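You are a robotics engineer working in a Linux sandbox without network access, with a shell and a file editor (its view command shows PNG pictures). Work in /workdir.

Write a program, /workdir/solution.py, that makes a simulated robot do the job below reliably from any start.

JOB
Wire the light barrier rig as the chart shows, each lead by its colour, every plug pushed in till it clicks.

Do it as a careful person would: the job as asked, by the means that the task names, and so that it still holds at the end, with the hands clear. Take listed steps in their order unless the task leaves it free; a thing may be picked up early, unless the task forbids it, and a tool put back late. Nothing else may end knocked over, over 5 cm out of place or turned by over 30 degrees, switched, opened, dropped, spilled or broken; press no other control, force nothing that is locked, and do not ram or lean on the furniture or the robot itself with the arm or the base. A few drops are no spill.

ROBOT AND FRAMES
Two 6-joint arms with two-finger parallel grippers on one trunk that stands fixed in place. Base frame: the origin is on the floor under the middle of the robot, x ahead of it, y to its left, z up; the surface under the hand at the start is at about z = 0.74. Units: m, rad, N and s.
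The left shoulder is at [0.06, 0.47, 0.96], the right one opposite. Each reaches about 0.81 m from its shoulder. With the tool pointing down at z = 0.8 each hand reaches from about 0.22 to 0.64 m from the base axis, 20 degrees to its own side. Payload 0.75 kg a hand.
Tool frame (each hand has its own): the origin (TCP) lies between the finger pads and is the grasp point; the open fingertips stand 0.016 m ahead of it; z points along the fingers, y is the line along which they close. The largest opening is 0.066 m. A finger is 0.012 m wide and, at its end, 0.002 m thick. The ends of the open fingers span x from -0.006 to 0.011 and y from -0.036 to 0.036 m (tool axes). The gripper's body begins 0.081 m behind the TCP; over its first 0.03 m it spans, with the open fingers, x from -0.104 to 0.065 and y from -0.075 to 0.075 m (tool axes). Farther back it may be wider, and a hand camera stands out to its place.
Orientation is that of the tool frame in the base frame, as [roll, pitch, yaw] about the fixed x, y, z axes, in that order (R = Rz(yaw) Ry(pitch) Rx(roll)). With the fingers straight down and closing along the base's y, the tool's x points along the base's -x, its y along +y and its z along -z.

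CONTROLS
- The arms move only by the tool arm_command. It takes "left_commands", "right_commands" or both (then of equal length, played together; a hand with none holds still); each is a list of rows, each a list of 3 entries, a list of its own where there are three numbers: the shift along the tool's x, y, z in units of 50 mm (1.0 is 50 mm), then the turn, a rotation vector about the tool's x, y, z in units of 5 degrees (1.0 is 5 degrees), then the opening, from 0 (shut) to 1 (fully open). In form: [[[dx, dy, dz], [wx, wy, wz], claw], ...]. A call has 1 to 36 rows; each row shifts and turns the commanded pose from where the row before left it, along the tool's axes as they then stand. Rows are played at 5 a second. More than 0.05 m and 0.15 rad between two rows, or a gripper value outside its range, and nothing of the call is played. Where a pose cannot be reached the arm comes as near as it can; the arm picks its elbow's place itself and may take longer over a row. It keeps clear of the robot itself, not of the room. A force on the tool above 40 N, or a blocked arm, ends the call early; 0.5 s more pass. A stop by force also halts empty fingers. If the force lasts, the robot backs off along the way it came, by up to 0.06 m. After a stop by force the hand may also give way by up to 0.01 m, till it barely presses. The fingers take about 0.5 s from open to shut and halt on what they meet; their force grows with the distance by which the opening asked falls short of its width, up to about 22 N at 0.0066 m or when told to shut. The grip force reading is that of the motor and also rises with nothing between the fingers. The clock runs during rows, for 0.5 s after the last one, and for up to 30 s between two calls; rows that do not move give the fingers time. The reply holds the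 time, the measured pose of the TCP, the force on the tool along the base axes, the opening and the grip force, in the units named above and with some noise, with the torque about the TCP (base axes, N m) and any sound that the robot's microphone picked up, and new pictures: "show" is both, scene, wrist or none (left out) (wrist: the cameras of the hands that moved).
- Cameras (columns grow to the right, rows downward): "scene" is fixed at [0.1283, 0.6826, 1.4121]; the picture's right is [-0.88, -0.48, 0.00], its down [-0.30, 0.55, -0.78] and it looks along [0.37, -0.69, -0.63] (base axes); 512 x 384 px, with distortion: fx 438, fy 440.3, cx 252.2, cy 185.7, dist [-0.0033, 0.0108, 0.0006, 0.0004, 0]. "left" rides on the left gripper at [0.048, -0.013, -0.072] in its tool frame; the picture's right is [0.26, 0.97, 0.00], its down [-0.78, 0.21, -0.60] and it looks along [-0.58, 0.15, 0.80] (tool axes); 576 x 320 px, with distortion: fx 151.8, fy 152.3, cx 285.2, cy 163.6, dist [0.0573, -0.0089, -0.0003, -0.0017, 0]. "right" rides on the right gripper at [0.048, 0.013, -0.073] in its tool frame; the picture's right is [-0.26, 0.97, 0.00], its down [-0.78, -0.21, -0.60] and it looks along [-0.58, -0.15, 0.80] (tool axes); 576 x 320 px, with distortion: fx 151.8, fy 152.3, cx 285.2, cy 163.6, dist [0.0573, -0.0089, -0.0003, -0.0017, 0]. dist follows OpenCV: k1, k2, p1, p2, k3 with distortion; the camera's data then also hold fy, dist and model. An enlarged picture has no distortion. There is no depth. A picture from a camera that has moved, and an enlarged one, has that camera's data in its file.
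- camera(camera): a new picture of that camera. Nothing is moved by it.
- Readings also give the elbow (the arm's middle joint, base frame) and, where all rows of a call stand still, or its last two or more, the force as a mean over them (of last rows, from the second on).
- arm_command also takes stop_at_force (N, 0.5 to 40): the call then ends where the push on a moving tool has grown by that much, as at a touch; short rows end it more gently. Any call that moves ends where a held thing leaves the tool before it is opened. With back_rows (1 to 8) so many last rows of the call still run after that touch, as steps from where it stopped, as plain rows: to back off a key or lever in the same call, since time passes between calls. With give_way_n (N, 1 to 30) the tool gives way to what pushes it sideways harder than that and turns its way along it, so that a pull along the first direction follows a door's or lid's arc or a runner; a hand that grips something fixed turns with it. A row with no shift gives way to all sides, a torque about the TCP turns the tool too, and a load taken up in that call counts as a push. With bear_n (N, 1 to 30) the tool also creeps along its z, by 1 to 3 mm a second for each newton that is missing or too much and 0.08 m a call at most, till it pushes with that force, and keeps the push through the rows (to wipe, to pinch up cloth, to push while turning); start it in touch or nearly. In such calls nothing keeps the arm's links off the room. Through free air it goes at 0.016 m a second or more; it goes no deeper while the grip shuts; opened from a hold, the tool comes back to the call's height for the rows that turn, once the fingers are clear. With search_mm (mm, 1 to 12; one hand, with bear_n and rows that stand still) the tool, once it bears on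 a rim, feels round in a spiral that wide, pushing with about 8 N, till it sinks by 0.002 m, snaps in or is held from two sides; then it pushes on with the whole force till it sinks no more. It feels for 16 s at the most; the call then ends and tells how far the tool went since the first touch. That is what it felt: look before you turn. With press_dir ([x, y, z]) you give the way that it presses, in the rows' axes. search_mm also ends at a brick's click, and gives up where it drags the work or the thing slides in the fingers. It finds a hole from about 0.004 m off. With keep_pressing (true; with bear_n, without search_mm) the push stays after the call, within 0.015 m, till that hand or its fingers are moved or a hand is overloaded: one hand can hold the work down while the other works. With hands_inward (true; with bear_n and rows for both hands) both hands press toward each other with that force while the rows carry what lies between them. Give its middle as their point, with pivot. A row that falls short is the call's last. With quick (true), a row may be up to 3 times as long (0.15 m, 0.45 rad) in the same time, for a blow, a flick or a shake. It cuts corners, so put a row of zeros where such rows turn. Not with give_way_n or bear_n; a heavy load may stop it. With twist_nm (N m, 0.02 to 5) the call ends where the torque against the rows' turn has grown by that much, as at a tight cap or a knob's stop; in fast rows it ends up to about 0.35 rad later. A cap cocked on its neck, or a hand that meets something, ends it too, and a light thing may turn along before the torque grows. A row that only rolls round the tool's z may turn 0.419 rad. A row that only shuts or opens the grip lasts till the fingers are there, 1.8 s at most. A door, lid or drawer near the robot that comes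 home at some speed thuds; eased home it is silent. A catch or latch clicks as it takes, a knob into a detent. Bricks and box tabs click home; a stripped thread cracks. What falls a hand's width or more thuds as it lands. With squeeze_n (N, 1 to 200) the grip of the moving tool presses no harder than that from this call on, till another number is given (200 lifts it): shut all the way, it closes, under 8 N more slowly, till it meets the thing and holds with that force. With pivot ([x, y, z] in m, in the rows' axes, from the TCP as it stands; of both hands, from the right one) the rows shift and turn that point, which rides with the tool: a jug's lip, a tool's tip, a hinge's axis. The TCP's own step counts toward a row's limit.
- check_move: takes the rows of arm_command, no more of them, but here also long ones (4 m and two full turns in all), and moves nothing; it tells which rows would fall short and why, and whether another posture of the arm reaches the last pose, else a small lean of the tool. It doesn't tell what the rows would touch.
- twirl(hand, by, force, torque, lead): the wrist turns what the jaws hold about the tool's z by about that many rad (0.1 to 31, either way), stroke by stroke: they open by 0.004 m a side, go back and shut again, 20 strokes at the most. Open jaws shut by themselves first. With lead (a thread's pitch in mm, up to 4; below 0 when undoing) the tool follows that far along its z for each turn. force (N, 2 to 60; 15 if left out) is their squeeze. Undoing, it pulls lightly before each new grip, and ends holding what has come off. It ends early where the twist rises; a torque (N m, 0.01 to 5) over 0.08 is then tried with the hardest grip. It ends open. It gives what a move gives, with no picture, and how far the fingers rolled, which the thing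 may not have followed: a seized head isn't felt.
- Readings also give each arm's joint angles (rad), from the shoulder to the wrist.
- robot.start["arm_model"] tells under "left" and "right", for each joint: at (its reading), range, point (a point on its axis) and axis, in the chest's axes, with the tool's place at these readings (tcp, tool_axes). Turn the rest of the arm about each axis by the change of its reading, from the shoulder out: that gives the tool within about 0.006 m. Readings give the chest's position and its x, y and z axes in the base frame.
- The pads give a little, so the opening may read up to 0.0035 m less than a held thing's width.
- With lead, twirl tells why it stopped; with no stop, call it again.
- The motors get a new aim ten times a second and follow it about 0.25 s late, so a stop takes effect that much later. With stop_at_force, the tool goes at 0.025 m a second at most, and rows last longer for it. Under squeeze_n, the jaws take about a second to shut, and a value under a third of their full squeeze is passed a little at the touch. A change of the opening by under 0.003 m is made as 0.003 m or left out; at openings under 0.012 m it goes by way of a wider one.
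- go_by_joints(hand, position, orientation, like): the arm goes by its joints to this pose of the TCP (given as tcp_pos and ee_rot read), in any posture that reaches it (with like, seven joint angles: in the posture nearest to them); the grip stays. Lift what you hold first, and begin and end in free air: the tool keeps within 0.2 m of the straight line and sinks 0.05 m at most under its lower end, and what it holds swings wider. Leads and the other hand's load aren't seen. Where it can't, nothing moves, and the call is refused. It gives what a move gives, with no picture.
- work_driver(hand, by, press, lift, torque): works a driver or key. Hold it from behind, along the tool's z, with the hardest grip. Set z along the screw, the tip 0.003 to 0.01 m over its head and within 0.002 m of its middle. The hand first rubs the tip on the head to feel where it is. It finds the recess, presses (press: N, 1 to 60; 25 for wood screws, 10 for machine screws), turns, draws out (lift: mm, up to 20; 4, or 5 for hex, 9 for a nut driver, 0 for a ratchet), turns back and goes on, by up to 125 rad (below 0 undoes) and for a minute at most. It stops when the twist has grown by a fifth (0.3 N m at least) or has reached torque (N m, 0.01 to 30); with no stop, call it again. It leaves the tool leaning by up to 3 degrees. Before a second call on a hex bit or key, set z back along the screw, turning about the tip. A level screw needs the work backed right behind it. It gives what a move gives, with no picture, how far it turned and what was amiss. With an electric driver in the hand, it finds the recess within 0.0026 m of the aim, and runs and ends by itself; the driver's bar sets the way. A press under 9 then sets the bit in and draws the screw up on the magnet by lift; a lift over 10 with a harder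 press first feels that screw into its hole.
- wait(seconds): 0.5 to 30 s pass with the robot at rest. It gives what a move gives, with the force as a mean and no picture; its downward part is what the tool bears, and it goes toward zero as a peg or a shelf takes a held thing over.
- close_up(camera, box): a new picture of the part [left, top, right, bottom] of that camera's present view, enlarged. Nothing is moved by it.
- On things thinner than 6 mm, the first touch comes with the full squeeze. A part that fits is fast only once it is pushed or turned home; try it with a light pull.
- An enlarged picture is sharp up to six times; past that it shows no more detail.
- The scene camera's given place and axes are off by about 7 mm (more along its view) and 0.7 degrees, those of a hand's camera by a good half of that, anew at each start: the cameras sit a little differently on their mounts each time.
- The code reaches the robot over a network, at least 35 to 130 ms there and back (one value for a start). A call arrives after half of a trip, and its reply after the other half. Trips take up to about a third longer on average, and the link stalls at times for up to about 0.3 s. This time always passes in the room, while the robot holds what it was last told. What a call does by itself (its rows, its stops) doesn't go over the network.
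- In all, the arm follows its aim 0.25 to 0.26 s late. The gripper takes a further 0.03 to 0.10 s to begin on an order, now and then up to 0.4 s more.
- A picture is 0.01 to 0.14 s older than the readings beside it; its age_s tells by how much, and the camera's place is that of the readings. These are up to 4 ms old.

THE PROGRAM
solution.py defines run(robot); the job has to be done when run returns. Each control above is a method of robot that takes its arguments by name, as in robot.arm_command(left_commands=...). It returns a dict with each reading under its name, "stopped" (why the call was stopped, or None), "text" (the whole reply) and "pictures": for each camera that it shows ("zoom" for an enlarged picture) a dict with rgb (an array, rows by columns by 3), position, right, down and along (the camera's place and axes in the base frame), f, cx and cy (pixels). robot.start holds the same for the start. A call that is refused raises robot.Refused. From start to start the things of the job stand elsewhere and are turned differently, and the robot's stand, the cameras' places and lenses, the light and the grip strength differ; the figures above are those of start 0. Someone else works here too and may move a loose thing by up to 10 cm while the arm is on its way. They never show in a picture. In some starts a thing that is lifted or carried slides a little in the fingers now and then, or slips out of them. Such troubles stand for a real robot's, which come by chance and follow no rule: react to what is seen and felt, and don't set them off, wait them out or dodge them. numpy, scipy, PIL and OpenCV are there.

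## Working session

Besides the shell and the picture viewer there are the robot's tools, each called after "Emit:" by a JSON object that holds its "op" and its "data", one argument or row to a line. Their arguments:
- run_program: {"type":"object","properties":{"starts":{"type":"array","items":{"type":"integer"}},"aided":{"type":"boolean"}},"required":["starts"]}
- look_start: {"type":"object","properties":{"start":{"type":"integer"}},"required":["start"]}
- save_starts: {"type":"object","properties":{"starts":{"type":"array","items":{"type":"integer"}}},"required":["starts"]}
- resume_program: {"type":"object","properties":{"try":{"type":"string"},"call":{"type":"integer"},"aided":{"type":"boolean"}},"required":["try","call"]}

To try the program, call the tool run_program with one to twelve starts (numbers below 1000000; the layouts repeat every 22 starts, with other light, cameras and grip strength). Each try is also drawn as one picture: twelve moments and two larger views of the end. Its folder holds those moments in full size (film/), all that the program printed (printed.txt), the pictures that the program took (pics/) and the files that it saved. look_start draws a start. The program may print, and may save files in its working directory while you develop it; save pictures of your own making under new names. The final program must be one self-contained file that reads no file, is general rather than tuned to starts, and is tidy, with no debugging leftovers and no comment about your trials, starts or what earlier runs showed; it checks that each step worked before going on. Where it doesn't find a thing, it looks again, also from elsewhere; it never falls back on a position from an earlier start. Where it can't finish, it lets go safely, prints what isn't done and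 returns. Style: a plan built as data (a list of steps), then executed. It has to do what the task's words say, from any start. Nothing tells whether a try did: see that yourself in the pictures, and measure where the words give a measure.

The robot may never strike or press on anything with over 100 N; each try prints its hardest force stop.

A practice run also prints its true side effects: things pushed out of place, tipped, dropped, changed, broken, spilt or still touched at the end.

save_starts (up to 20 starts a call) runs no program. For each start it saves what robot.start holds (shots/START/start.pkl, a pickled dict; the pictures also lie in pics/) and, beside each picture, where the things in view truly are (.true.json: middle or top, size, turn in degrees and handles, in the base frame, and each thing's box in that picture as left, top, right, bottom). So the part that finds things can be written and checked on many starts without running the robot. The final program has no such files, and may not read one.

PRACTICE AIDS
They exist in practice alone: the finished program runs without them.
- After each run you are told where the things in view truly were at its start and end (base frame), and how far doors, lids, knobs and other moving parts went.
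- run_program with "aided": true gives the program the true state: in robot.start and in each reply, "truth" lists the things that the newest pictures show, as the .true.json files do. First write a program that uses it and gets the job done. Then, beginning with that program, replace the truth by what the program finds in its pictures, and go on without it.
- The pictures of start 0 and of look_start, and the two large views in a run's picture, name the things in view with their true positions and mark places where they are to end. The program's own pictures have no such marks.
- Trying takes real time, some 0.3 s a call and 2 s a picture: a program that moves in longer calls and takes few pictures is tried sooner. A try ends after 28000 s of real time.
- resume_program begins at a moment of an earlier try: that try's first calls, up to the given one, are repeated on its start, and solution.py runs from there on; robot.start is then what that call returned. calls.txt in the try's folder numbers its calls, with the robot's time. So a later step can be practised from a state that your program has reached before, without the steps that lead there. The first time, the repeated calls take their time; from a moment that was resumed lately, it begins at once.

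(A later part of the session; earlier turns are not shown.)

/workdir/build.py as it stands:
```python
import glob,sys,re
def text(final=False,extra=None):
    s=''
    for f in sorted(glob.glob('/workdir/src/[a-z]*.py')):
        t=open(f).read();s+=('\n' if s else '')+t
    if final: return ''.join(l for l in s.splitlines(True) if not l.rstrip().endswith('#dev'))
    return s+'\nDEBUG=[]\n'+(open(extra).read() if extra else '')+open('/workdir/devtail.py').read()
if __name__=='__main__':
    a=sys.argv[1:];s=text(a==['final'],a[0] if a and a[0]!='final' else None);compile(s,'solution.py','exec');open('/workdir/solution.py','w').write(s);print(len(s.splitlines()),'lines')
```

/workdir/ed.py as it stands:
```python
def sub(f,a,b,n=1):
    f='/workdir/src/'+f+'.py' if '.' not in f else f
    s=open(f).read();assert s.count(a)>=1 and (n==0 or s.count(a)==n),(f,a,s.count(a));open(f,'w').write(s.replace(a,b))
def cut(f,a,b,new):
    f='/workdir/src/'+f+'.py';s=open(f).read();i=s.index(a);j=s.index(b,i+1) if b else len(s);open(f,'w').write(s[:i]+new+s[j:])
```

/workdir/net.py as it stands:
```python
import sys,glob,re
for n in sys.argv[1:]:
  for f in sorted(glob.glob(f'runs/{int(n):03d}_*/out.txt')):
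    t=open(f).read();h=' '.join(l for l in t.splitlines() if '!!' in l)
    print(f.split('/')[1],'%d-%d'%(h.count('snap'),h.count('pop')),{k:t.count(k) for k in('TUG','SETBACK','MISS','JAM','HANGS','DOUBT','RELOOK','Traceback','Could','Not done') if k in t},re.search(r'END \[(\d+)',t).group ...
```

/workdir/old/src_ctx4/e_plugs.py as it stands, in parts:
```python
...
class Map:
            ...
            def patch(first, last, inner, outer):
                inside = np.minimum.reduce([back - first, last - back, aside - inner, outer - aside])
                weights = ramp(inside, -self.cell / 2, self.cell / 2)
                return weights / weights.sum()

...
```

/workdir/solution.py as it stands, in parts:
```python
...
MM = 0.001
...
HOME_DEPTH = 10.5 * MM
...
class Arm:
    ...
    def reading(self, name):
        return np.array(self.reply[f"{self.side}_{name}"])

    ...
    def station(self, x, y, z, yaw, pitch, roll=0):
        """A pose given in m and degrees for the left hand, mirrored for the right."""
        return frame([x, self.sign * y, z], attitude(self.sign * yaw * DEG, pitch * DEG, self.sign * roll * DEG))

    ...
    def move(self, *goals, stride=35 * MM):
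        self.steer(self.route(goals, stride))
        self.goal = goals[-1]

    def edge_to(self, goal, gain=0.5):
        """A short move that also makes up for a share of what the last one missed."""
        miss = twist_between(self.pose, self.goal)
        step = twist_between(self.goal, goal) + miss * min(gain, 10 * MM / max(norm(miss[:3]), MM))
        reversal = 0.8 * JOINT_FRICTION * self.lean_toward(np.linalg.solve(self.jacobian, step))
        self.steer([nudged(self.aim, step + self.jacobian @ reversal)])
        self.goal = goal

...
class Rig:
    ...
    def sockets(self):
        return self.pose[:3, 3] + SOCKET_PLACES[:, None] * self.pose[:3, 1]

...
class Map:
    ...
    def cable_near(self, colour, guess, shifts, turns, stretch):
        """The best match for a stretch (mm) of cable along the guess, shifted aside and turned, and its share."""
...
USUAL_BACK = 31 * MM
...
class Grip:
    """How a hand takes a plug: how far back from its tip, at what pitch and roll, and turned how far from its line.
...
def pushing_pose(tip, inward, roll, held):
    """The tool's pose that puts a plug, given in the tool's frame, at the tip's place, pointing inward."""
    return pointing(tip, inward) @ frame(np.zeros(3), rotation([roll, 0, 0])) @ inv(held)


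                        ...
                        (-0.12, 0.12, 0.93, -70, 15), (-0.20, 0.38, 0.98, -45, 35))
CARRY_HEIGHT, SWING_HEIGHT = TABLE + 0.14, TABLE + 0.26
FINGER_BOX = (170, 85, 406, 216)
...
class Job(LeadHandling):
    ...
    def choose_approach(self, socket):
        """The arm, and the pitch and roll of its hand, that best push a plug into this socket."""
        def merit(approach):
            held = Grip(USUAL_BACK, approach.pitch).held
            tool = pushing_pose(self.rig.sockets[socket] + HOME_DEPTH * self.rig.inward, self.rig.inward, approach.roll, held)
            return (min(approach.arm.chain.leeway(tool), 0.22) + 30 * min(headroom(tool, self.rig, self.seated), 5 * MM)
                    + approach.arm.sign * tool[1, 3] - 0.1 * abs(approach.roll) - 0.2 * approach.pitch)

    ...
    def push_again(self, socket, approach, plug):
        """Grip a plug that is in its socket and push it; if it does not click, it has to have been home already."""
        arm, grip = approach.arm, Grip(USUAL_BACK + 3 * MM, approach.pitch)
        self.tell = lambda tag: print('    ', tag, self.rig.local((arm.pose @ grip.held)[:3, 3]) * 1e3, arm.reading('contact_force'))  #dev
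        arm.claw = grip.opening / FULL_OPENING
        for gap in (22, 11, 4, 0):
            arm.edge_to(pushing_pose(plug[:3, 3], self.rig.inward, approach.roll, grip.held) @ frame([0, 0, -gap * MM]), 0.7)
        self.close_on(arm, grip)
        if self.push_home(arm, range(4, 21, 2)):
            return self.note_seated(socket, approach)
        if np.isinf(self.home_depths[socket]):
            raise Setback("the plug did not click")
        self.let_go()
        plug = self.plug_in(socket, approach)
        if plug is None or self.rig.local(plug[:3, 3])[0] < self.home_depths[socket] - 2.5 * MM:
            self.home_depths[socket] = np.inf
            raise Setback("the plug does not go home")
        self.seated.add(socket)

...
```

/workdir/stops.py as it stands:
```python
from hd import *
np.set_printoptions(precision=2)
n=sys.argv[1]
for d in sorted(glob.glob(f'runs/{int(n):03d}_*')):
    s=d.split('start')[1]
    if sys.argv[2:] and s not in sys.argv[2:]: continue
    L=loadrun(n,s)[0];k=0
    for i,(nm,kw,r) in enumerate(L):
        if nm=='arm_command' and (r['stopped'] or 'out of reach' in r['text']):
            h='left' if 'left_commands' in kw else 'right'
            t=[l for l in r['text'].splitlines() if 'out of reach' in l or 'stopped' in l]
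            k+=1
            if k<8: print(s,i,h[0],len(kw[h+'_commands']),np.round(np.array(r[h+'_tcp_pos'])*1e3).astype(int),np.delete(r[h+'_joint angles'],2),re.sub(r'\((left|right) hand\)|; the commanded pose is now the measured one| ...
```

Emit:
{"op": "run_program", "data": {
  "starts": [133,134,135,142,144,145,146,150,151,153,159,174]
}}

```text
start 133: the program ran to its end; ended at 751 s after 602 calls; force stops 0; side effects: none; picture: runs/046_start133/film.png
truly, at the start (base frame, m): yellow lead middle [0.246, 0.323, 0.743]; yellow plug middle [0.284, 0.167, 0.747], turned -163.0 degrees; yellow plug middle [0.327, 0.185, 0.747], turned 32.0 degrees; orange lead middle [0.357, -0.259, 0.744]; orange plug middle [0.425, -0.113, 0.748], turned 164.0 degrees; orange plug middle [0.452, -0.135, 0.748], turned -35.0 degrees; black lead middle [0.431, 0.205, 0.743]; black plug middle [0.437, 0.045, 0.747], turned 179.0 degrees; black plug middle [0.482, 0.053, 0.747], turned -178.0 degrees; purple lead middle [0.363, -0.114, 0.743]; purple plug middle [0.274, 0.019, 0.747], turned -160.0 degrees; purple plug middle [0.316, 0.039, 0.747], turned -155.0 degrees
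truly, at the end (base frame, m): yellow lead middle [0.357, 0.181, 0.754]; yellow plug middle [0.495, 0.034, 0.775], turned -100.0 degrees; yellow plug middle [0.495, 0.325, 0.775], turned 119.0 degrees; orange lead middle [0.344, 0.144, 0.76]; orange plug middle [0.495, 0.082, 0.776], turned -88.0 degrees; orange plug middle [0.495, 0.205, 0.776], turned 89.0 degrees; black lead middle [0.353, -0.13, 0.755]; black plug middle [0.495, -0.185, 0.776], turned -91.0 degrees; black plug middle [0.496, -0.062, 0.776], turned 90.0 degrees; purple lead middle [0.388, -0.16, 0.755]; purple plug middle [0.494, -0.015, 0.776], turned 91.0 degrees; purple plug middle [0.495, -0.303, 0.776], turned 85.0 degrees

start 134: the program ran to its end; ended at 642 s after 546 calls; force stops 0; side effects: none; picture: runs/046_start134/film.png
truly, at the start (base frame, m): yellow lead middle [0.274, 0.247, 0.743]; yellow plug middle [0.266, 0.087, 0.747], turned 178.0 degrees; yellow plug middle [0.312, 0.091, 0.747], turned 15.0 degrees; orange lead middle [0.311, -0.272, 0.745]; orange plug middle [0.38, -0.125, 0.747], turned -33.0 degrees; orange plug middle [0.417, -0.154, 0.747], turned -35.0 degrees; black lead middle [0.339, 0.178, 0.743]; black plug middle [0.369, 0.019, 0.747], turned -161.0 degrees; black plug middle [0.405, 0.048, 0.747], turned -145.0 degrees; purple lead middle [0.298, -0.263, 0.744]; purple plug middle [0.276, -0.099, 0.747], turned 12.0 degrees; purple plug middle [0.317, -0.111, 0.747], turned 6.0 degrees; wiring chart middle [0.68, 0.01, 0.873], turned -89.0 degrees
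truly, at the end (base frame, m): yellow lead middle [0.358, 0.18, 0.756]; yellow plug middle [0.495, 0.034, 0.776], turned -95.0 degrees; yellow plug middle [0.495, 0.325, 0.777], turned 80.0 degrees; orange lead middle [0.396, 0.067, 0.764]; orange plug middle [0.494, 0.204, 0.776], turned 94.0 degrees; orange plug middle [0.495, 0.082, 0.776], turned 90.0 degrees; black lead middle [0.348, -0.086, 0.756]; black plug middle [0.495, -0.185, 0.776], turned 93.0 degrees; black plug middle [0.495, -0.062, 0.774], turned -119.0 degrees; purple lead middle [0.361, -0.135, 0.755]; purple plug middle [0.495, -0.013, 0.775], turned 75.0 degrees; purple plug middle [0.495, -0.303, 0.776], turned -93.0 degrees

start 135: the program ran to its end; ended at 944 s after 784 calls; force stops 0; side effects: none; picture: runs/046_start135/film.png
truly, at the start (base frame, m): yellow lead middle [0.274, 0.339, 0.743]; yellow plug middle [0.211, 0.192, 0.747], turned 157.0 degrees; yellow plug middle [0.256, 0.18, 0.747], turned -5.0 degrees; orange lead middle [0.41, -0.189, 0.743]; orange plug middle [0.32, -0.064, 0.747], turned -150.0 degrees; orange plug middle [0.357, -0.038, 0.747], turned 38.0 degrees; black lead middle [0.428, 0.305, 0.743]; black plug middle [0.359, 0.166, 0.747], turned 139.0 degrees; black plug middle [0.399, 0.145, 0.747], turned 150.0 degrees; purple lead middle [0.28, -0.297, 0.743]; purple plug middle [0.195, -0.162, 0.747], turned -164.0 degrees; purple plug middle [0.237, -0.143, 0.747], turned 32.0 degrees; wiring chart middle [0.668, -0.07, 0.873], turned -90.0 degrees
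truly, at the end (base frame, m): yellow lead middle [0.33, 0.183, 0.759]; yellow plug middle [0.445, 0.325, 0.776], turned 56.0 degrees; yellow plug middle [0.445, 0.035, 0.776], turned -84.0 degrees; orange lead middle [0.291, 0.141, 0.755]; orange plug middle [0.444, 0.205, 0.776], turned 88.0 degrees; orange plug middle [0.445, 0.083, 0.777], turned 109.0 degrees; black lead middle [0.291, -0.139, 0.758]; black plug middle [0.445, -0.185, 0.775], turned 92.0 degrees; black plug middle [0.445, -0.061, 0.776], turned 87.0 degrees; purple lead middle [0.382, -0.208, 0.765]; purple plug middle [0.445, -0.015, 0.776], turned -84.0 degrees; purple plug middle [0.445, -0.305, 0.776], turned -113.0 degrees

start 142: the program ran to its end; ended at 882 s after 700 calls; force stops 0; side effects: none; picture: runs/046_start142/film.png
truly, at the start (base frame, m): yellow lead middle [0.241, 0.26, 0.744]; yellow plug middle [0.219, 0.114, 0.747], turned 17.0 degrees; yellow plug middle [0.272, 0.094, 0.747], turned 6.0 degrees; orange lead middle [0.433, -0.325, 0.743]; orange plug middle [0.407, -0.167, 0.747], turned 174.0 degrees; orange plug middle [0.453, -0.166, 0.747], turned 9.0 degrees; black lead middle [0.263, 0.238, 0.748]; black plug middle [0.315, 0.096, 0.747], turned -163.0 degrees; black plug middle [0.353, 0.102, 0.747], turned -146.0 degrees; purple lead middle [0.291, -0.253, 0.743]; purple plug middle [0.244, -0.1, 0.747], turned -179.0 degrees; purple plug middle [0.289, -0.093, 0.747], turned 17.0 degrees; wiring chart middle [0.688, -0.088, 0.873], turned -86.0 degrees
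truly, at the end (base frame, m): yellow lead middle [0.44, 0.19, 0.761]; yellow plug middle [0.495, 0.034, 0.776], turned 94.0 degrees; yellow plug middle [0.495, 0.325, 0.776], turned 84.0 degrees; orange lead middle [0.34, 0.146, 0.759]; orange plug middle [0.495, 0.082, 0.775], turned -98.0 degrees; orange plug middle [0.495, 0.205, 0.775], turned 95.0 degrees; black lead middle [0.347, -0.12, 0.761]; black plug middle [0.495, -0.185, 0.776], turned 132.0 degrees; black plug middle [0.495, -0.062, 0.776], turned -90.0 degrees; purple lead middle [0.395, -0.144, 0.755]; purple plug middle [0.495, -0.304, 0.776], turned -95.0 degrees

start 144: the program ran to its end; ended at 737 s after 586 calls; force stops 0; side effects: none; picture: runs/046_start144/film.png
truly, at the start (base frame, m): yellow lead middle [0.275, 0.248, 0.743]; yellow plug middle [0.238, 0.092, 0.747], turned 167.0 degrees; yellow plug middle [0.284, 0.088, 0.747], turned 5.0 degrees; orange lead middle [0.468, -0.179, 0.743]; orange plug middle [0.401, -0.04, 0.747], turned -157.0 degrees; orange plug middle [0.441, -0.019, 0.747], turned 31.0 degrees; black lead middle [0.49, 0.225, 0.743]; black plug middle [0.431, 0.09, 0.747], turned 124.0 degrees; black plug middle [0.468, 0.064, 0.747], turned 141.0 degrees; purple lead middle [0.309, -0.209, 0.743]; purple plug middle [0.279, -0.052, 0.747], turned 175.0 degrees; purple plug middle [0.325, -0.05, 0.747], turned 10.0 degrees
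truly, at the end (base frame, m): yellow lead middle [0.422, 0.277, 0.764]; yellow plug middle [0.495, 0.084, 0.776], turned -91.0 degrees; yellow plug middle [0.494, 0.375, 0.776], turned 82.0 degrees; orange lead middle [0.415, 0.108, 0.767]; orange plug middle [0.495, 0.255, 0.776], turned 90.0 degrees; orange plug middle [0.495, 0.132, 0.776], turned -162.0 degrees; black lead middle [0.343, -0.057, 0.755]; black plug middle [0.495, -0.135, 0.776], turned -85.0 degrees; black plug middle [0.495, -0.012, 0.775], turned -115.0 degrees; purple lead middle [0.358, -0.104, 0.754]; purple plug middle [0.495, 0.036, 0.776], turned 88.0 degrees; purple plug middle [0.495, -0.255, 0.776], turned 85.0 degrees

start 145: the program ran to its end; ended at 725 s after 610 calls; force stops 1, the hardest at 40 N; side effects: none; picture: runs/046_start145/film.png
truly, at the start (base frame, m): yellow lead middle [0.328, 0.349, 0.743]; yellow plug middle [0.298, 0.187, 0.747], turned 34.0 degrees; yellow plug middle [0.348, 0.195, 0.748], turned -180.0 degrees; orange lead middle [0.334, -0.183, 0.743]; orange plug middle [0.401, -0.038, 0.747], turned 140.0 degrees; orange plug middle [0.439, -0.063, 0.747], turned -25.0 degrees; black lead middle [0.336, 0.328, 0.745]; black plug middle [0.398, 0.174, 0.747], turned 40.0 degrees; black plug middle [0.435, 0.212, 0.747], turned -157.0 degrees; purple lead middle [0.418, -0.087, 0.748]; purple plug middle [0.316, 0.033, 0.747], turned -153.0 degrees; purple plug middle [0.355, 0.056, 0.747], turned 36.0 degrees
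truly, at the end (base frame, m): yellow lead middle [0.443, 0.118, 0.769]; yellow plug middle [0.495, 0.034, 0.774], turned -87.0 degrees; yellow plug middle [0.495, 0.325, 0.776], turned -88.0 degrees; orange lead middle [0.359, 0.096, 0.754]; orange plug middle [0.495, 0.205, 0.776], turned -83.0 degrees; orange plug middle [0.495, 0.082, 0.775], turned 86.0 degrees; black lead middle [0.437, -0.023, 0.77]; black plug middle [0.495, -0.184, 0.777], turned -87.0 degrees; black plug middle [0.495, -0.06, 0.776], turned -92.0 degrees; purple lead middle [0.411, -0.106, 0.762]; purple plug middle [0.495, -0.014, 0.776], turned 89.0 degrees; purple plug middle [0.495, -0.303, 0.776], turned 89.0 degrees

start 146: the program ran to its end; ended at 797 s after 633 calls; force stops 0; side effects: none; picture: runs/046_start146/film.png
truly, at the start (base frame, m): yellow lead middle [0.24, 0.297, 0.743]; yellow plug middle [0.215, 0.139, 0.747], turned 171.0 degrees; yellow plug middle [0.262, 0.139, 0.747], turned 9.0 degrees; orange lead middle [0.252, -0.252, 0.745]; orange plug middle [0.309, -0.112, 0.748], turned 159.0 degrees; orange plug middle [0.349, -0.119, 0.747], turned -1.0 degrees; black lead middle [0.434, 0.271, 0.743]; black plug middle [0.392, 0.122, 0.747], turned 149.0 degrees; black plug middle [0.435, 0.109, 0.747], turned 160.0 degrees; purple lead middle [0.239, -0.177, 0.745]; purple plug middle [0.218, -0.019, 0.747], turned 179.0 degrees; purple plug middle [0.262, -0.019, 0.747], turned 175.0 degrees; wiring chart middle [0.671, 0.047, 0.873], turned -85.0 degrees
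truly, at the end (base frame, m): yellow lead middle [0.309, 0.178, 0.754]; yellow plug middle [0.445, 0.034, 0.776], turned 93.0 degrees; yellow plug middle [0.446, 0.325, 0.776], turned 128.0 degrees; orange lead middle [0.358, 0.052, 0.758]; orange plug middle [0.445, 0.082, 0.775], turned 92.0 degrees; orange plug middle [0.444, 0.205, 0.777], turned 88.0 degrees; black lead middle [0.296, -0.114, 0.752]; black plug middle [0.445, -0.185, 0.776], turned 91.0 degrees; black plug middle [0.446, -0.062, 0.776], turned 90.0 degrees; purple lead middle [0.351, -0.135, 0.764]; purple plug middle [0.445, -0.013, 0.776], turned 97.0 degrees; purple plug middle [0.444, -0.304, 0.776], turned 90.0 degrees

start 150: the program ran to its end; ended at 751 s after 603 calls; force stops 0; side effects: none; picture: runs/046_start150/film.png
truly, at the start (base frame, m): yellow lead middle [0.304, 0.234, 0.743]; yellow plug middle [0.238, 0.089, 0.747], turned 156.0 degrees; yellow plug middle [0.282, 0.076, 0.747], turned -6.0 degrees; orange lead middle [0.44, -0.29, 0.743]; orange plug middle [0.378, -0.142, 0.747], turned -173.0 degrees; orange plug middle [0.423, -0.131, 0.747], turned 22.0 degrees; black lead middle [0.481, 0.227, 0.743]; black plug middle [0.43, 0.081, 0.747], turned 144.0 degrees; black plug middle [0.472, 0.065, 0.747], turned 156.0 degrees; purple lead middle [0.299, -0.168, 0.743]; purple plug middle [0.363, -0.021, 0.747], turned 141.0 degrees; purple plug middle [0.401, -0.045, 0.747], turned -24.0 degrees; wiring chart middle [0.736, 0.074, 0.873], turned -91.0 degrees
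truly, at the end (base frame, m): yellow lead middle [0.417, 0.142, 0.775]; yellow plug middle [0.495, -0.016, 0.776], turned -92.0 degrees; yellow plug middle [0.495, 0.275, 0.776], turned 90.0 degrees; orange lead middle [0.341, 0.09, 0.757]; orange plug middle [0.495, 0.155, 0.775], turned -86.0 degrees; orange plug middle [0.495, 0.032, 0.776], turned 93.0 degrees; black lead middle [0.35, -0.216, 0.762]; black plug middle [0.495, -0.236, 0.777], turned -85.0 degrees; black plug middle [0.495, -0.112, 0.776], turned -88.0 degrees; purple lead middle [0.39, -0.213, 0.758]; purple plug middle [0.495, -0.065, 0.776], turned 174.0 degrees; purple plug middle [0.495, -0.355, 0.776], turned 99.0 degrees

start 151: the program ran to its end; ended at 864 s after 690 calls; force stops 1, the hardest at 40 N; side effects: none; picture: runs/046_start151/film.png
truly, at the start (base frame, m): yellow lead middle [0.239, 0.301, 0.743]; yellow plug middle [0.212, 0.143, 0.747], turned 171.0 degrees; yellow plug middle [0.259, 0.142, 0.747], turned 9.0 degrees; orange lead middle [0.27, -0.149, 0.743]; orange plug middle [0.275, 0.012, 0.747], turned 144.0 degrees; orange plug middle [0.314, -0.011, 0.747], turned -27.0 degrees; black lead middle [0.434, 0.369, 0.743]; black plug middle [0.394, 0.214, 0.747], turned 162.0 degrees; black plug middle [0.44, 0.209, 0.747], turned 166.0 degrees; purple lead middle [0.225, -0.27, 0.743]; purple plug middle [0.233, -0.11, 0.747], turned 14.0 degrees; wiring chart middle [0.685, 0.093, 0.873], turned -97.0 degrees
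truly, at the end (base frame, m): yellow lead middle [0.316, 0.181, 0.756]; yellow plug middle [0.445, 0.034, 0.775], turned -97.0 degrees; yellow plug middle [0.445, 0.325, 0.776], turned 84.0 degrees; orange lead middle [0.294, 0.164, 0.756]; orange plug middle [0.445, 0.206, 0.776], turned -92.0 degrees; orange plug middle [0.445, 0.082, 0.776], turned -87.0 degrees; black lead middle [0.29, -0.131, 0.76]; black plug middle [0.445, -0.185, 0.776], turned 89.0 degrees; black plug middle [0.446, -0.062, 0.776], turned 90.0 degrees; purple lead middle [0.344, -0.144, 0.766]; purple plug middle [0.445, -0.305, 0.776], turned 90.0 degrees; purple plug middle [0.445, -0.014, 0.776], turned -88.0 degrees

start 153: the program ran to its end; ended at 721 s after 589 calls; force stops 0; side effects: none; picture: runs/046_start153/film.png
truly, at the start (base frame, m): yellow lead middle [0.244, 0.31, 0.743]; yellow plug middle [0.211, 0.154, 0.747], turned 168.0 degrees; yellow plug middle [0.257, 0.151, 0.747], turned 6.0 degrees; orange lead middle [0.469, -0.106, 0.765]; orange plug middle [0.361, 0.003, 0.747], turned -151.0 degrees; orange plug middle [0.398, 0.029, 0.747], turned 37.0 degrees; black lead middle [0.406, 0.343, 0.743]; black plug middle [0.347, 0.2, 0.747], turned 143.0 degrees; black plug middle [0.389, 0.182, 0.747], turned 154.0 degrees; purple lead middle [0.292, -0.307, 0.743]; purple plug middle [0.283, -0.147, 0.747], turned 167.0 degrees; purple plug middle [0.328, -0.151, 0.747], turned 3.0 degrees; wiring chart middle [0.656, 0.068, 0.873], turned -91.0 degrees
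truly, at the end (base frame, m): yellow lead middle [0.364, 0.236, 0.755]; yellow plug middle [0.445, 0.084, 0.776], turned -93.0 degrees; yellow plug middle [0.445, 0.375, 0.776], turned 74.0 degrees; orange lead middle [0.328, 0.143, 0.778]; orange plug middle [0.445, 0.255, 0.776], turned -90.0 degrees; orange plug middle [0.445, 0.132, 0.777], turned -91.0 degrees; black lead middle [0.29, -0.086, 0.757]; black plug middle [0.444, -0.136, 0.777], turned 88.0 degrees; black plug middle [0.445, -0.012, 0.776], turned 99.0 degrees; purple lead middle [0.308, -0.109, 0.755]; purple plug middle [0.445, 0.036, 0.775], turned 89.0 degrees; purple plug middle [0.445, -0.255, 0.776], turned 90.0 degrees

start 159: the program ran to its end; ended at 920 s after 759 calls; force stops 0; side effects: none; picture: runs/046_start159/film.png
truly, at the start (base frame, m): yellow lead middle [0.296, 0.335, 0.744]; yellow plug middle [0.324, 0.178, 0.747], turned -167.0 degrees; yellow plug middle [0.368, 0.192, 0.747], turned 140.0 degrees; orange lead middle [0.402, -0.197, 0.743]; orange plug middle [0.446, -0.043, 0.747], turned 146.0 degrees; orange plug middle [0.487, -0.062, 0.747], turned 143.0 degrees; black lead middle [0.353, 0.224, 0.743]; black plug middle [0.377, 0.065, 0.747], turned 180.0 degrees; black plug middle [0.421, 0.079, 0.747], turned -174.0 degrees; purple lead middle [0.367, -0.316, 0.744]; purple plug middle [0.318, -0.163, 0.747], turned 150.0 degrees; purple plug middle [0.365, -0.157, 0.747], turned 13.0 degrees
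truly, at the end (base frame, m): yellow lead middle [0.408, 0.161, 0.758]; yellow plug middle [0.545, 0.325, 0.776], turned 89.0 degrees; yellow plug middle [0.545, 0.034, 0.775], turned -81.0 degrees; orange lead middle [0.391, 0.136, 0.753]; orange plug middle [0.545, 0.205, 0.775], turned 59.0 degrees; orange plug middle [0.545, 0.082, 0.776], turned 77.0 degrees; black lead middle [0.448, -0.048, 0.767]; black plug middle [0.544, -0.185, 0.777], turned -82.0 degrees; black plug middle [0.544, -0.061, 0.777], turned 87.0 degrees; purple lead middle [0.463, -0.17, 0.775]; purple plug middle [0.545, -0.014, 0.775], turned 87.0 degrees; purple plug middle [0.545, -0.306, 0.776], turned 91.0 degrees

start 174: the program ran to its end; ended at 902 s after 700 calls; force stops 0; side effects: none; picture: runs/046_start174/film.png
truly, at the start (base frame, m): yellow lead middle [0.335, 0.341, 0.743]; yellow plug middle [0.246, 0.208, 0.747], turned 147.0 degrees; yellow plug middle [0.288, 0.188, 0.747], turned -15.0 degrees; orange lead middle [0.336, -0.233, 0.744]; orange plug middle [0.373, -0.084, 0.747], turned 157.0 degrees; orange plug middle [0.418, -0.089, 0.747], turned 151.0 degrees; black lead middle [0.453, 0.268, 0.744]; black plug middle [0.38, 0.14, 0.747], turned 143.0 degrees; black plug middle [0.418, 0.112, 0.747], turned -34.0 degrees; purple lead middle [0.263, -0.249, 0.744]; purple plug middle [0.245, -0.09, 0.747], turned 1.0 degrees; purple plug middle [0.291, -0.092, 0.747], turned -2.0 degrees; wiring chart middle [0.713, 0.196, 0.873], turned -93.0 degrees
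truly, at the end (base frame, m): yellow lead middle [0.358, 0.23, 0.754]; yellow plug middle [0.495, 0.084, 0.775], turned -98.0 degrees; yellow plug middle [0.495, 0.375, 0.776], turned 90.0 degrees; orange lead middle [0.347, 0.189, 0.757]; orange plug middle [0.495, 0.255, 0.776], turned -91.0 degrees; orange plug middle [0.495, 0.132, 0.775], turned 49.0 degrees; black lead middle [0.35, -0.077, 0.757]; black plug middle [0.495, -0.135, 0.776], turned -89.0 degrees; black plug middle [0.495, -0.012, 0.775], turned 96.0 degrees; purple lead middle [0.359, -0.109, 0.756]; purple plug middle [0.495, 0.036, 0.775], turned 65.0 degrees; purple plug middle [0.495, -0.253, 0.776], turned 87.0 degrees
```

```bash
cd /workdir; cp -r src old/src_046; python net.py 46; python stops.py 46 | sed 's/\] \[.*\] stopped/]/' | cut -c1-120
```

```text
046_start133 8-0 {'TUG': 4, 'MISS': 1} 602
046_start134 8-0 {'TUG': 3, 'SETBACK': 1} 546
046_start135 9-1 {'TUG': 3, 'SETBACK': 1} 784
046_start142 8-0 {'TUG': 5, 'SETBACK': 2, 'MISS': 1, 'JAM': 1, 'HANGS': 1} 700
046_start144 8-0 {'TUG': 2, 'SETBACK': 1} 586
046_start145 8-0 {'TUG': 1, 'SETBACK': 2, 'MISS': 2, 'JAM': 1, 'HANGS': 1} 610
046_start146 8-0 {'TUG': 3, 'SETBACK': 1} 633
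046_start150 8-0 {'TUG': 2, 'SETBACK': 1, 'MISS': 1} 603
046_start151 8-0 {'TUG': 4, 'SETBACK': 2, 'JAM': 1, 'HANGS': 1} 690
046_start153 8-0 {} 589
046_start159 9-1 {'TUG': 5, 'SETBACK': 2, 'MISS': 1, 'JAM': 2, 'HANGS': 2} 759
046_start174 8-0 {'TUG': 5, 'SETBACK': 2} 700
134 326 l 28 [377  42 821] in row 4 : the held thing left the tool
142 446 r 14 [397   1 828] in row 4 : the held thing left the tool
142 685 r 2 [496 -16 784] in row 1 : the arm was blocked
145 352 r 14 [365 -47 782] in row 7 : the force on the tool passed its limit at 40 N 
151 224 r 28 [408  -5 819] in row 13 : the force on the tool passed its limit at 40 N 
151 675 r 1 [449 -18 786] in row 1 : the arm was blocked
174 439 l 36 [279 239 861] in row 5 : the held thing left the tool
174 635 l 17 [326  52 880] in row 7 : the held thing left the tool
```

```bash
cd /workdir && grep "inspect 4" runs/046_start142/out.txt; grep -n "" src/[a-z]*.py | awk -F: '{l=$0; sub(/^[^:]*:[^:]*:/,"",l); if (length(l)>120 && l !~ /#dev$/) print $0}'
```

```text
  inspect 4 [11.5 -0.2  0.4] [125 t=142]
  inspect 4 [10.   0.1  0.9] [670 t=852]
  inspect 4 [10.7  0.1  1. ] [692 t=871]
src/b_arm.py:136:        """Command the present pose outright: rows are relative, and at the start or after a stop the aim is not known."""
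src/b_arm.py:140:            "go_by_joints", hand=self.side, position=self.aim[:3, 3].tolist(), like=self.reading("joint angles").tolist(),
src/g_bench.py:22:        """A pose in free air, at least at that height if it can be reached, drawn back from this one along its fingers."""
src/g_bench.py:105:        for station in ((face - 0.14, 0.10, 1.03, -20, 60), (face - 0.18, 0.16, 1.0, -15, 68), (face - 0.1, 0.04, 1.06, -20, 55)):
src/g_bench.py:114:        return next(other for other, colour in enumerate(self.wiring) if colour == self.wiring[socket] and other != socket)
src/h_leads.py:49:        return sum(norm(place - plug[:3, 3]) < 15 * MM and (grip is None or (hand is arm and abs(back - grip.back) < 8 * MM))
src/h_leads.py:117:            found, share = patch.cable_near(self.colour, target, np.arange(-leeway, leeway + 1), np.arange(-30, 31, 5), (-12, 13))
src/h_leads.py:129:        """Take a plug or a spot of cable, and note the place if that may have failed; tells whether the fingers had room."""
src/h_leads.py:228:        """The pose above the rig that best hauls up an end that hangs over the table's edge, without straining its twin."""
src/h_leads.py:271:        spots.sort(key=lambda spot: norm(placed(spot, [-USUAL_BACK, 0, 0])[:2] - wish[:2]) + 0.06 * abs(spot[1, 0] - slant)
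src/h_leads.py:300:        return sorted(plugs, key=lambda plug: (plug[:3, 3] - middle) @ plug[:3, 1], reverse=socket < self.other_end(socket))
src/i_job.py:29:            tool = pushing_pose(self.rig.sockets[socket] + HOME_DEPTH * self.rig.inward, self.rig.inward, approach.roll, held)
src/i_job.py:37:        """Bring the plug before the socket and look at both: gives the socket's centre and the plug's pose in the hand."""
src/i_job.py:158:            arm.edge_to(pushing_pose(plug[:3, 3], self.rig.inward, approach.roll, grip.held) @ frame([0, 0, -gap * MM]), 0.7)
```

```bash
cd /workdir && cat > e2.py <<'E'
from ed import *
sub('b_arm','rows are relative, and at the start or after a stop the aim is not known.','rows are relative, and at first or after a stop the aim is unknown.')
sub('b_arm','''position=self.aim[:3, 3].tolist(), like=self.reading("joint angles").tolist(),
            orientation=Rotation.from_matrix(self.aim[:3, :3]).as_euler("xyz").tolist())''','''position=self.aim[:3, 3].tolist(),
            orientation=Rotation.from_matrix(self.aim[:3, :3]).as_euler("xyz").tolist(),
            like=self.reading("joint angles").tolist())''')
sub('g_bench','A pose in free air, at least at that height if it can be reached, drawn back from this one along its fingers.','A pose in free air, drawn back from this one along its fingers, and at least that high if in reach.')
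sub('g_bench','''        for station in ((face - 0.14, 0.10, 1.03, -20, 60), (face - 0.18, 0.16, 1.0, -15, 68), (face - 0.1, 0.04, 1.06, -20, 55)):
            arm.move(arm.station(*station))''','''        for x, *rest in CHART_STATIONS:
            arm.move(arm.station(face + x, *rest))''')
sub('g_bench','CARRY_HEIGHT, SWING','''CHART_STATIONS = ((-0.14, 0.10, 1.03, -20, 60), (-0.18, 0.16, 1.0, -15, 68),  # x from the rig
                  (-0.10, 0.04, 1.06, -20, 55))
CARRY_HEIGHT, SWING''')
sub('g_bench','enumerate(self.wiring) if colour','enumerate(self.wiring)\n                    if colour')
sub('h_leads',' < 15 * MM and (grip is None',' < 15 * MM\n                   and (grip is None')
sub('h_leads','''            found, share = patch.cable_near(self.colour, target, np.arange(-leeway, leeway + 1), np.arange(-30, 31, 5), (-12, 13))''','''            shifts, turns = np.arange(-leeway, leeway + 1), np.arange(-30, 31, 5)
            found, share = patch.cable_near(self.colour, target, shifts, turns, (-12, 13))''')
sub('h_leads','may have failed; tells whether the fingers had room.','may have failed; tells whether there was room.')
sub('h_leads',"that hangs over the table's edge, without straining","that hangs over the edge, without straining")
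sub('h_leads','''wish[:2]) + 0.06 * abs(spot[1, 0] - slant)
                   - 1.5''','''wish[:2])
                   + 0.06 * abs(spot[1, 0] - slant) - 1.5''')
sub('h_leads','@ plug[:3, 1], reverse=','@ plug[:3, 1],\n                      reverse=')
sub('i_job','''        def merit(approach):
            held = Grip(USUAL_BACK, approach.pitch).held
            tool = pushing_pose(self.rig.sockets[socket] + HOME_DEPTH * self.rig.inward, self.rig.inward, approach.roll, held)''','''        tip = self.rig.sockets[socket] + HOME_DEPTH * self.rig.inward

        def merit(approach):
            tool = pushing_pose(tip, self.rig.inward, approach.roll, Grip(USUAL_BACK, approach.pitch).held)''')
sub('i_job',"look at both: gives the socket's centre and the plug's pose in the hand.","look at both: gives the socket's centre and how the plug is held.")
sub('i_job','''        for gap in (22, 11, 4, 0):
            arm.edge_to(pushing_pose(plug[:3, 3], self.rig.inward, approach.roll, grip.held) @''','''        grasp = pushing_pose(plug[:3, 3], self.rig.inward, approach.roll, grip.held)
        for gap in (22, 11, 4, 0):
            arm.edge_to(grasp @''')
E
python e2.py && python build.py final && awk 'length>120' solution.py; grep -n "#" solution.py | grep -v -- "-----" | cut -c1-170; grep -nE "\b(dev|trial run|truth|LOG|traceback|now\(\))" solution.py; tail -78 solution.py; cp -r src old/src_047; cp solution.py old/final_047.py; md5sum solution.py
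```

```text
1641 lines
27:# The rig: a row of level sockets, each marked by a thin bright ring.
37:# A plug, measured back from its tip: pin, metal nut, coloured body, boot.
189:JOINT_SAG = np.array([0.0, 40.0, 25.0, 50.0, 20.0, 0.0]) * 1e-3  # for each metre of the tool's lever
668:# A plug's pose has its origin at the tip and its x along the way that the plug points.
690:        # From afar the black cable takes on the mat's hue, and shows only as a thin dark line.
957:# Stations are x, y, z (m), yaw, pitch, roll (degrees) for the left hand.
962:CALIBRATION_STATIONS = ((-0.10, 0.12, 0.86, 15, 35, -25), (-0.15, 0.25, 0.85, 0, 45),  # x, y from the rig
964:CHART_STATIONS = ((-0.14, 0.10, 1.03, -20, 60), (-0.18, 0.16, 1.0, -15, 68),  # x from the rig
1076:        self.seated = set()  # the sockets whose plugs are home
1077:        self.urgency = Counter()  # above zero for leads that were seen in danger of sliding off the table
1079:        self.letdowns, self.laid = [], []  # where picks of the present end have failed, and where it has been laid
1216:            arm.relax()  # fingertips that press on the mat would jam as they close
1395:        self.home_depths = {}  # how deep each socket's plug sat after its click; infinite if it has not clicked
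606:    Under the chart's row of devices eight lines hang side by side, one from each socket. Scan
951:    devices = np.maximum(np.maximum(-x, aside - 32 * MM), points[:, 2:] - TABLE - DEVICE_HEIGHTS)
953:    return min(devices.min(), plugs.min(initial=1.0), 70 * MM - x.max())
1611:    there. Such a lead begins at the block; one that is fetched from the other side begins at its device.
                self.put_back(arm)
        if arm.claw == 0:
            self.let_go()
        self.steady(arm)


# ---------------------------------------------------------------------------------- the plan

ROUNDS = 7


@dataclass(frozen=True)
class Step:
    """What is to be done, by which of the job's actions, and how often it may be tried."""
    purpose: str
    action: Callable
    arguments: tuple = ()
    tries: int = 4


def carry_out(job, step):
    """Try the step till it has worked, and tell whether it did. A fit with nothing to go by raises ValueError."""
    for _ in range(step.tries):
        try:
            step.action(*step.arguments)
            return True
        except (Setback, ValueError) as setback:
            reason = setback
        for _ in range(3):
            with suppress(Setback):
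                job.recover()
                break
    print(f"Could not {step.purpose}: {reason}")
    return False


def preparation_plan(job):
    return [Step("move the hands aside", job.stand_clear),
            *(Step(f"measure the rig with the {arm.side} hand", job.measure_rig, (arm,)) for arm in job.arms),
            Step("read the chart", job.read_wiring),
            Step("find the leads", job.find_leads)]


def wiring_plan(job):
    """Wire the open sockets, in such an order that few loose plugs get covered by finished leads, and check all.

    After any urgent lead comes the right half of the rig, and in each half first the lead that already lies
    there. Such a lead begins at the block; one that is fetched from the other side begins at its device.
    """
    def turn(socket):
        colour = job.wiring[socket]
        home = 1 if SOCKET_PLACES[[socket, job.other_end(socket)]].sum() > 0 else -1
        stray = home != job.sides[colour]
        return -job.urgency[colour], home, stray, colour, (socket in PORTS) == stray

    return [*(Step(f"plug the {job.wiring[socket]} lead into {SOCKET_NAMES[socket]}", job.connect, (socket,))
              for socket in sorted(job.open_sockets, key=turn)),
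            *(Step(f"check {name}", job.inspect, (socket,)) for socket, name in enumerate(SOCKET_NAMES)),
            Step("account for every click", job.count_clicks)]


def closing_plan(job):
    return [Step("move the hands clear", job.stand_clear)]


def run(robot):
    job = Job(robot)
    if all(carry_out(job, step) for step in preparation_plan(job)):
        for _ in range(ROUNDS):
            with suppress(ChangeOfPlan):
                for step in wiring_plan(job):
                    carry_out(job, step)
            if not job.open_sockets:
                break
    for step in closing_plan(job):
        carry_out(job, step)
    if job.open_sockets:
        print("Not done: no plug is home in", ", ".join(SOCKET_NAMES[socket] for socket in job.open_sockets))
b7b179c1956905a3382d94121180e8b3  solution.py
```

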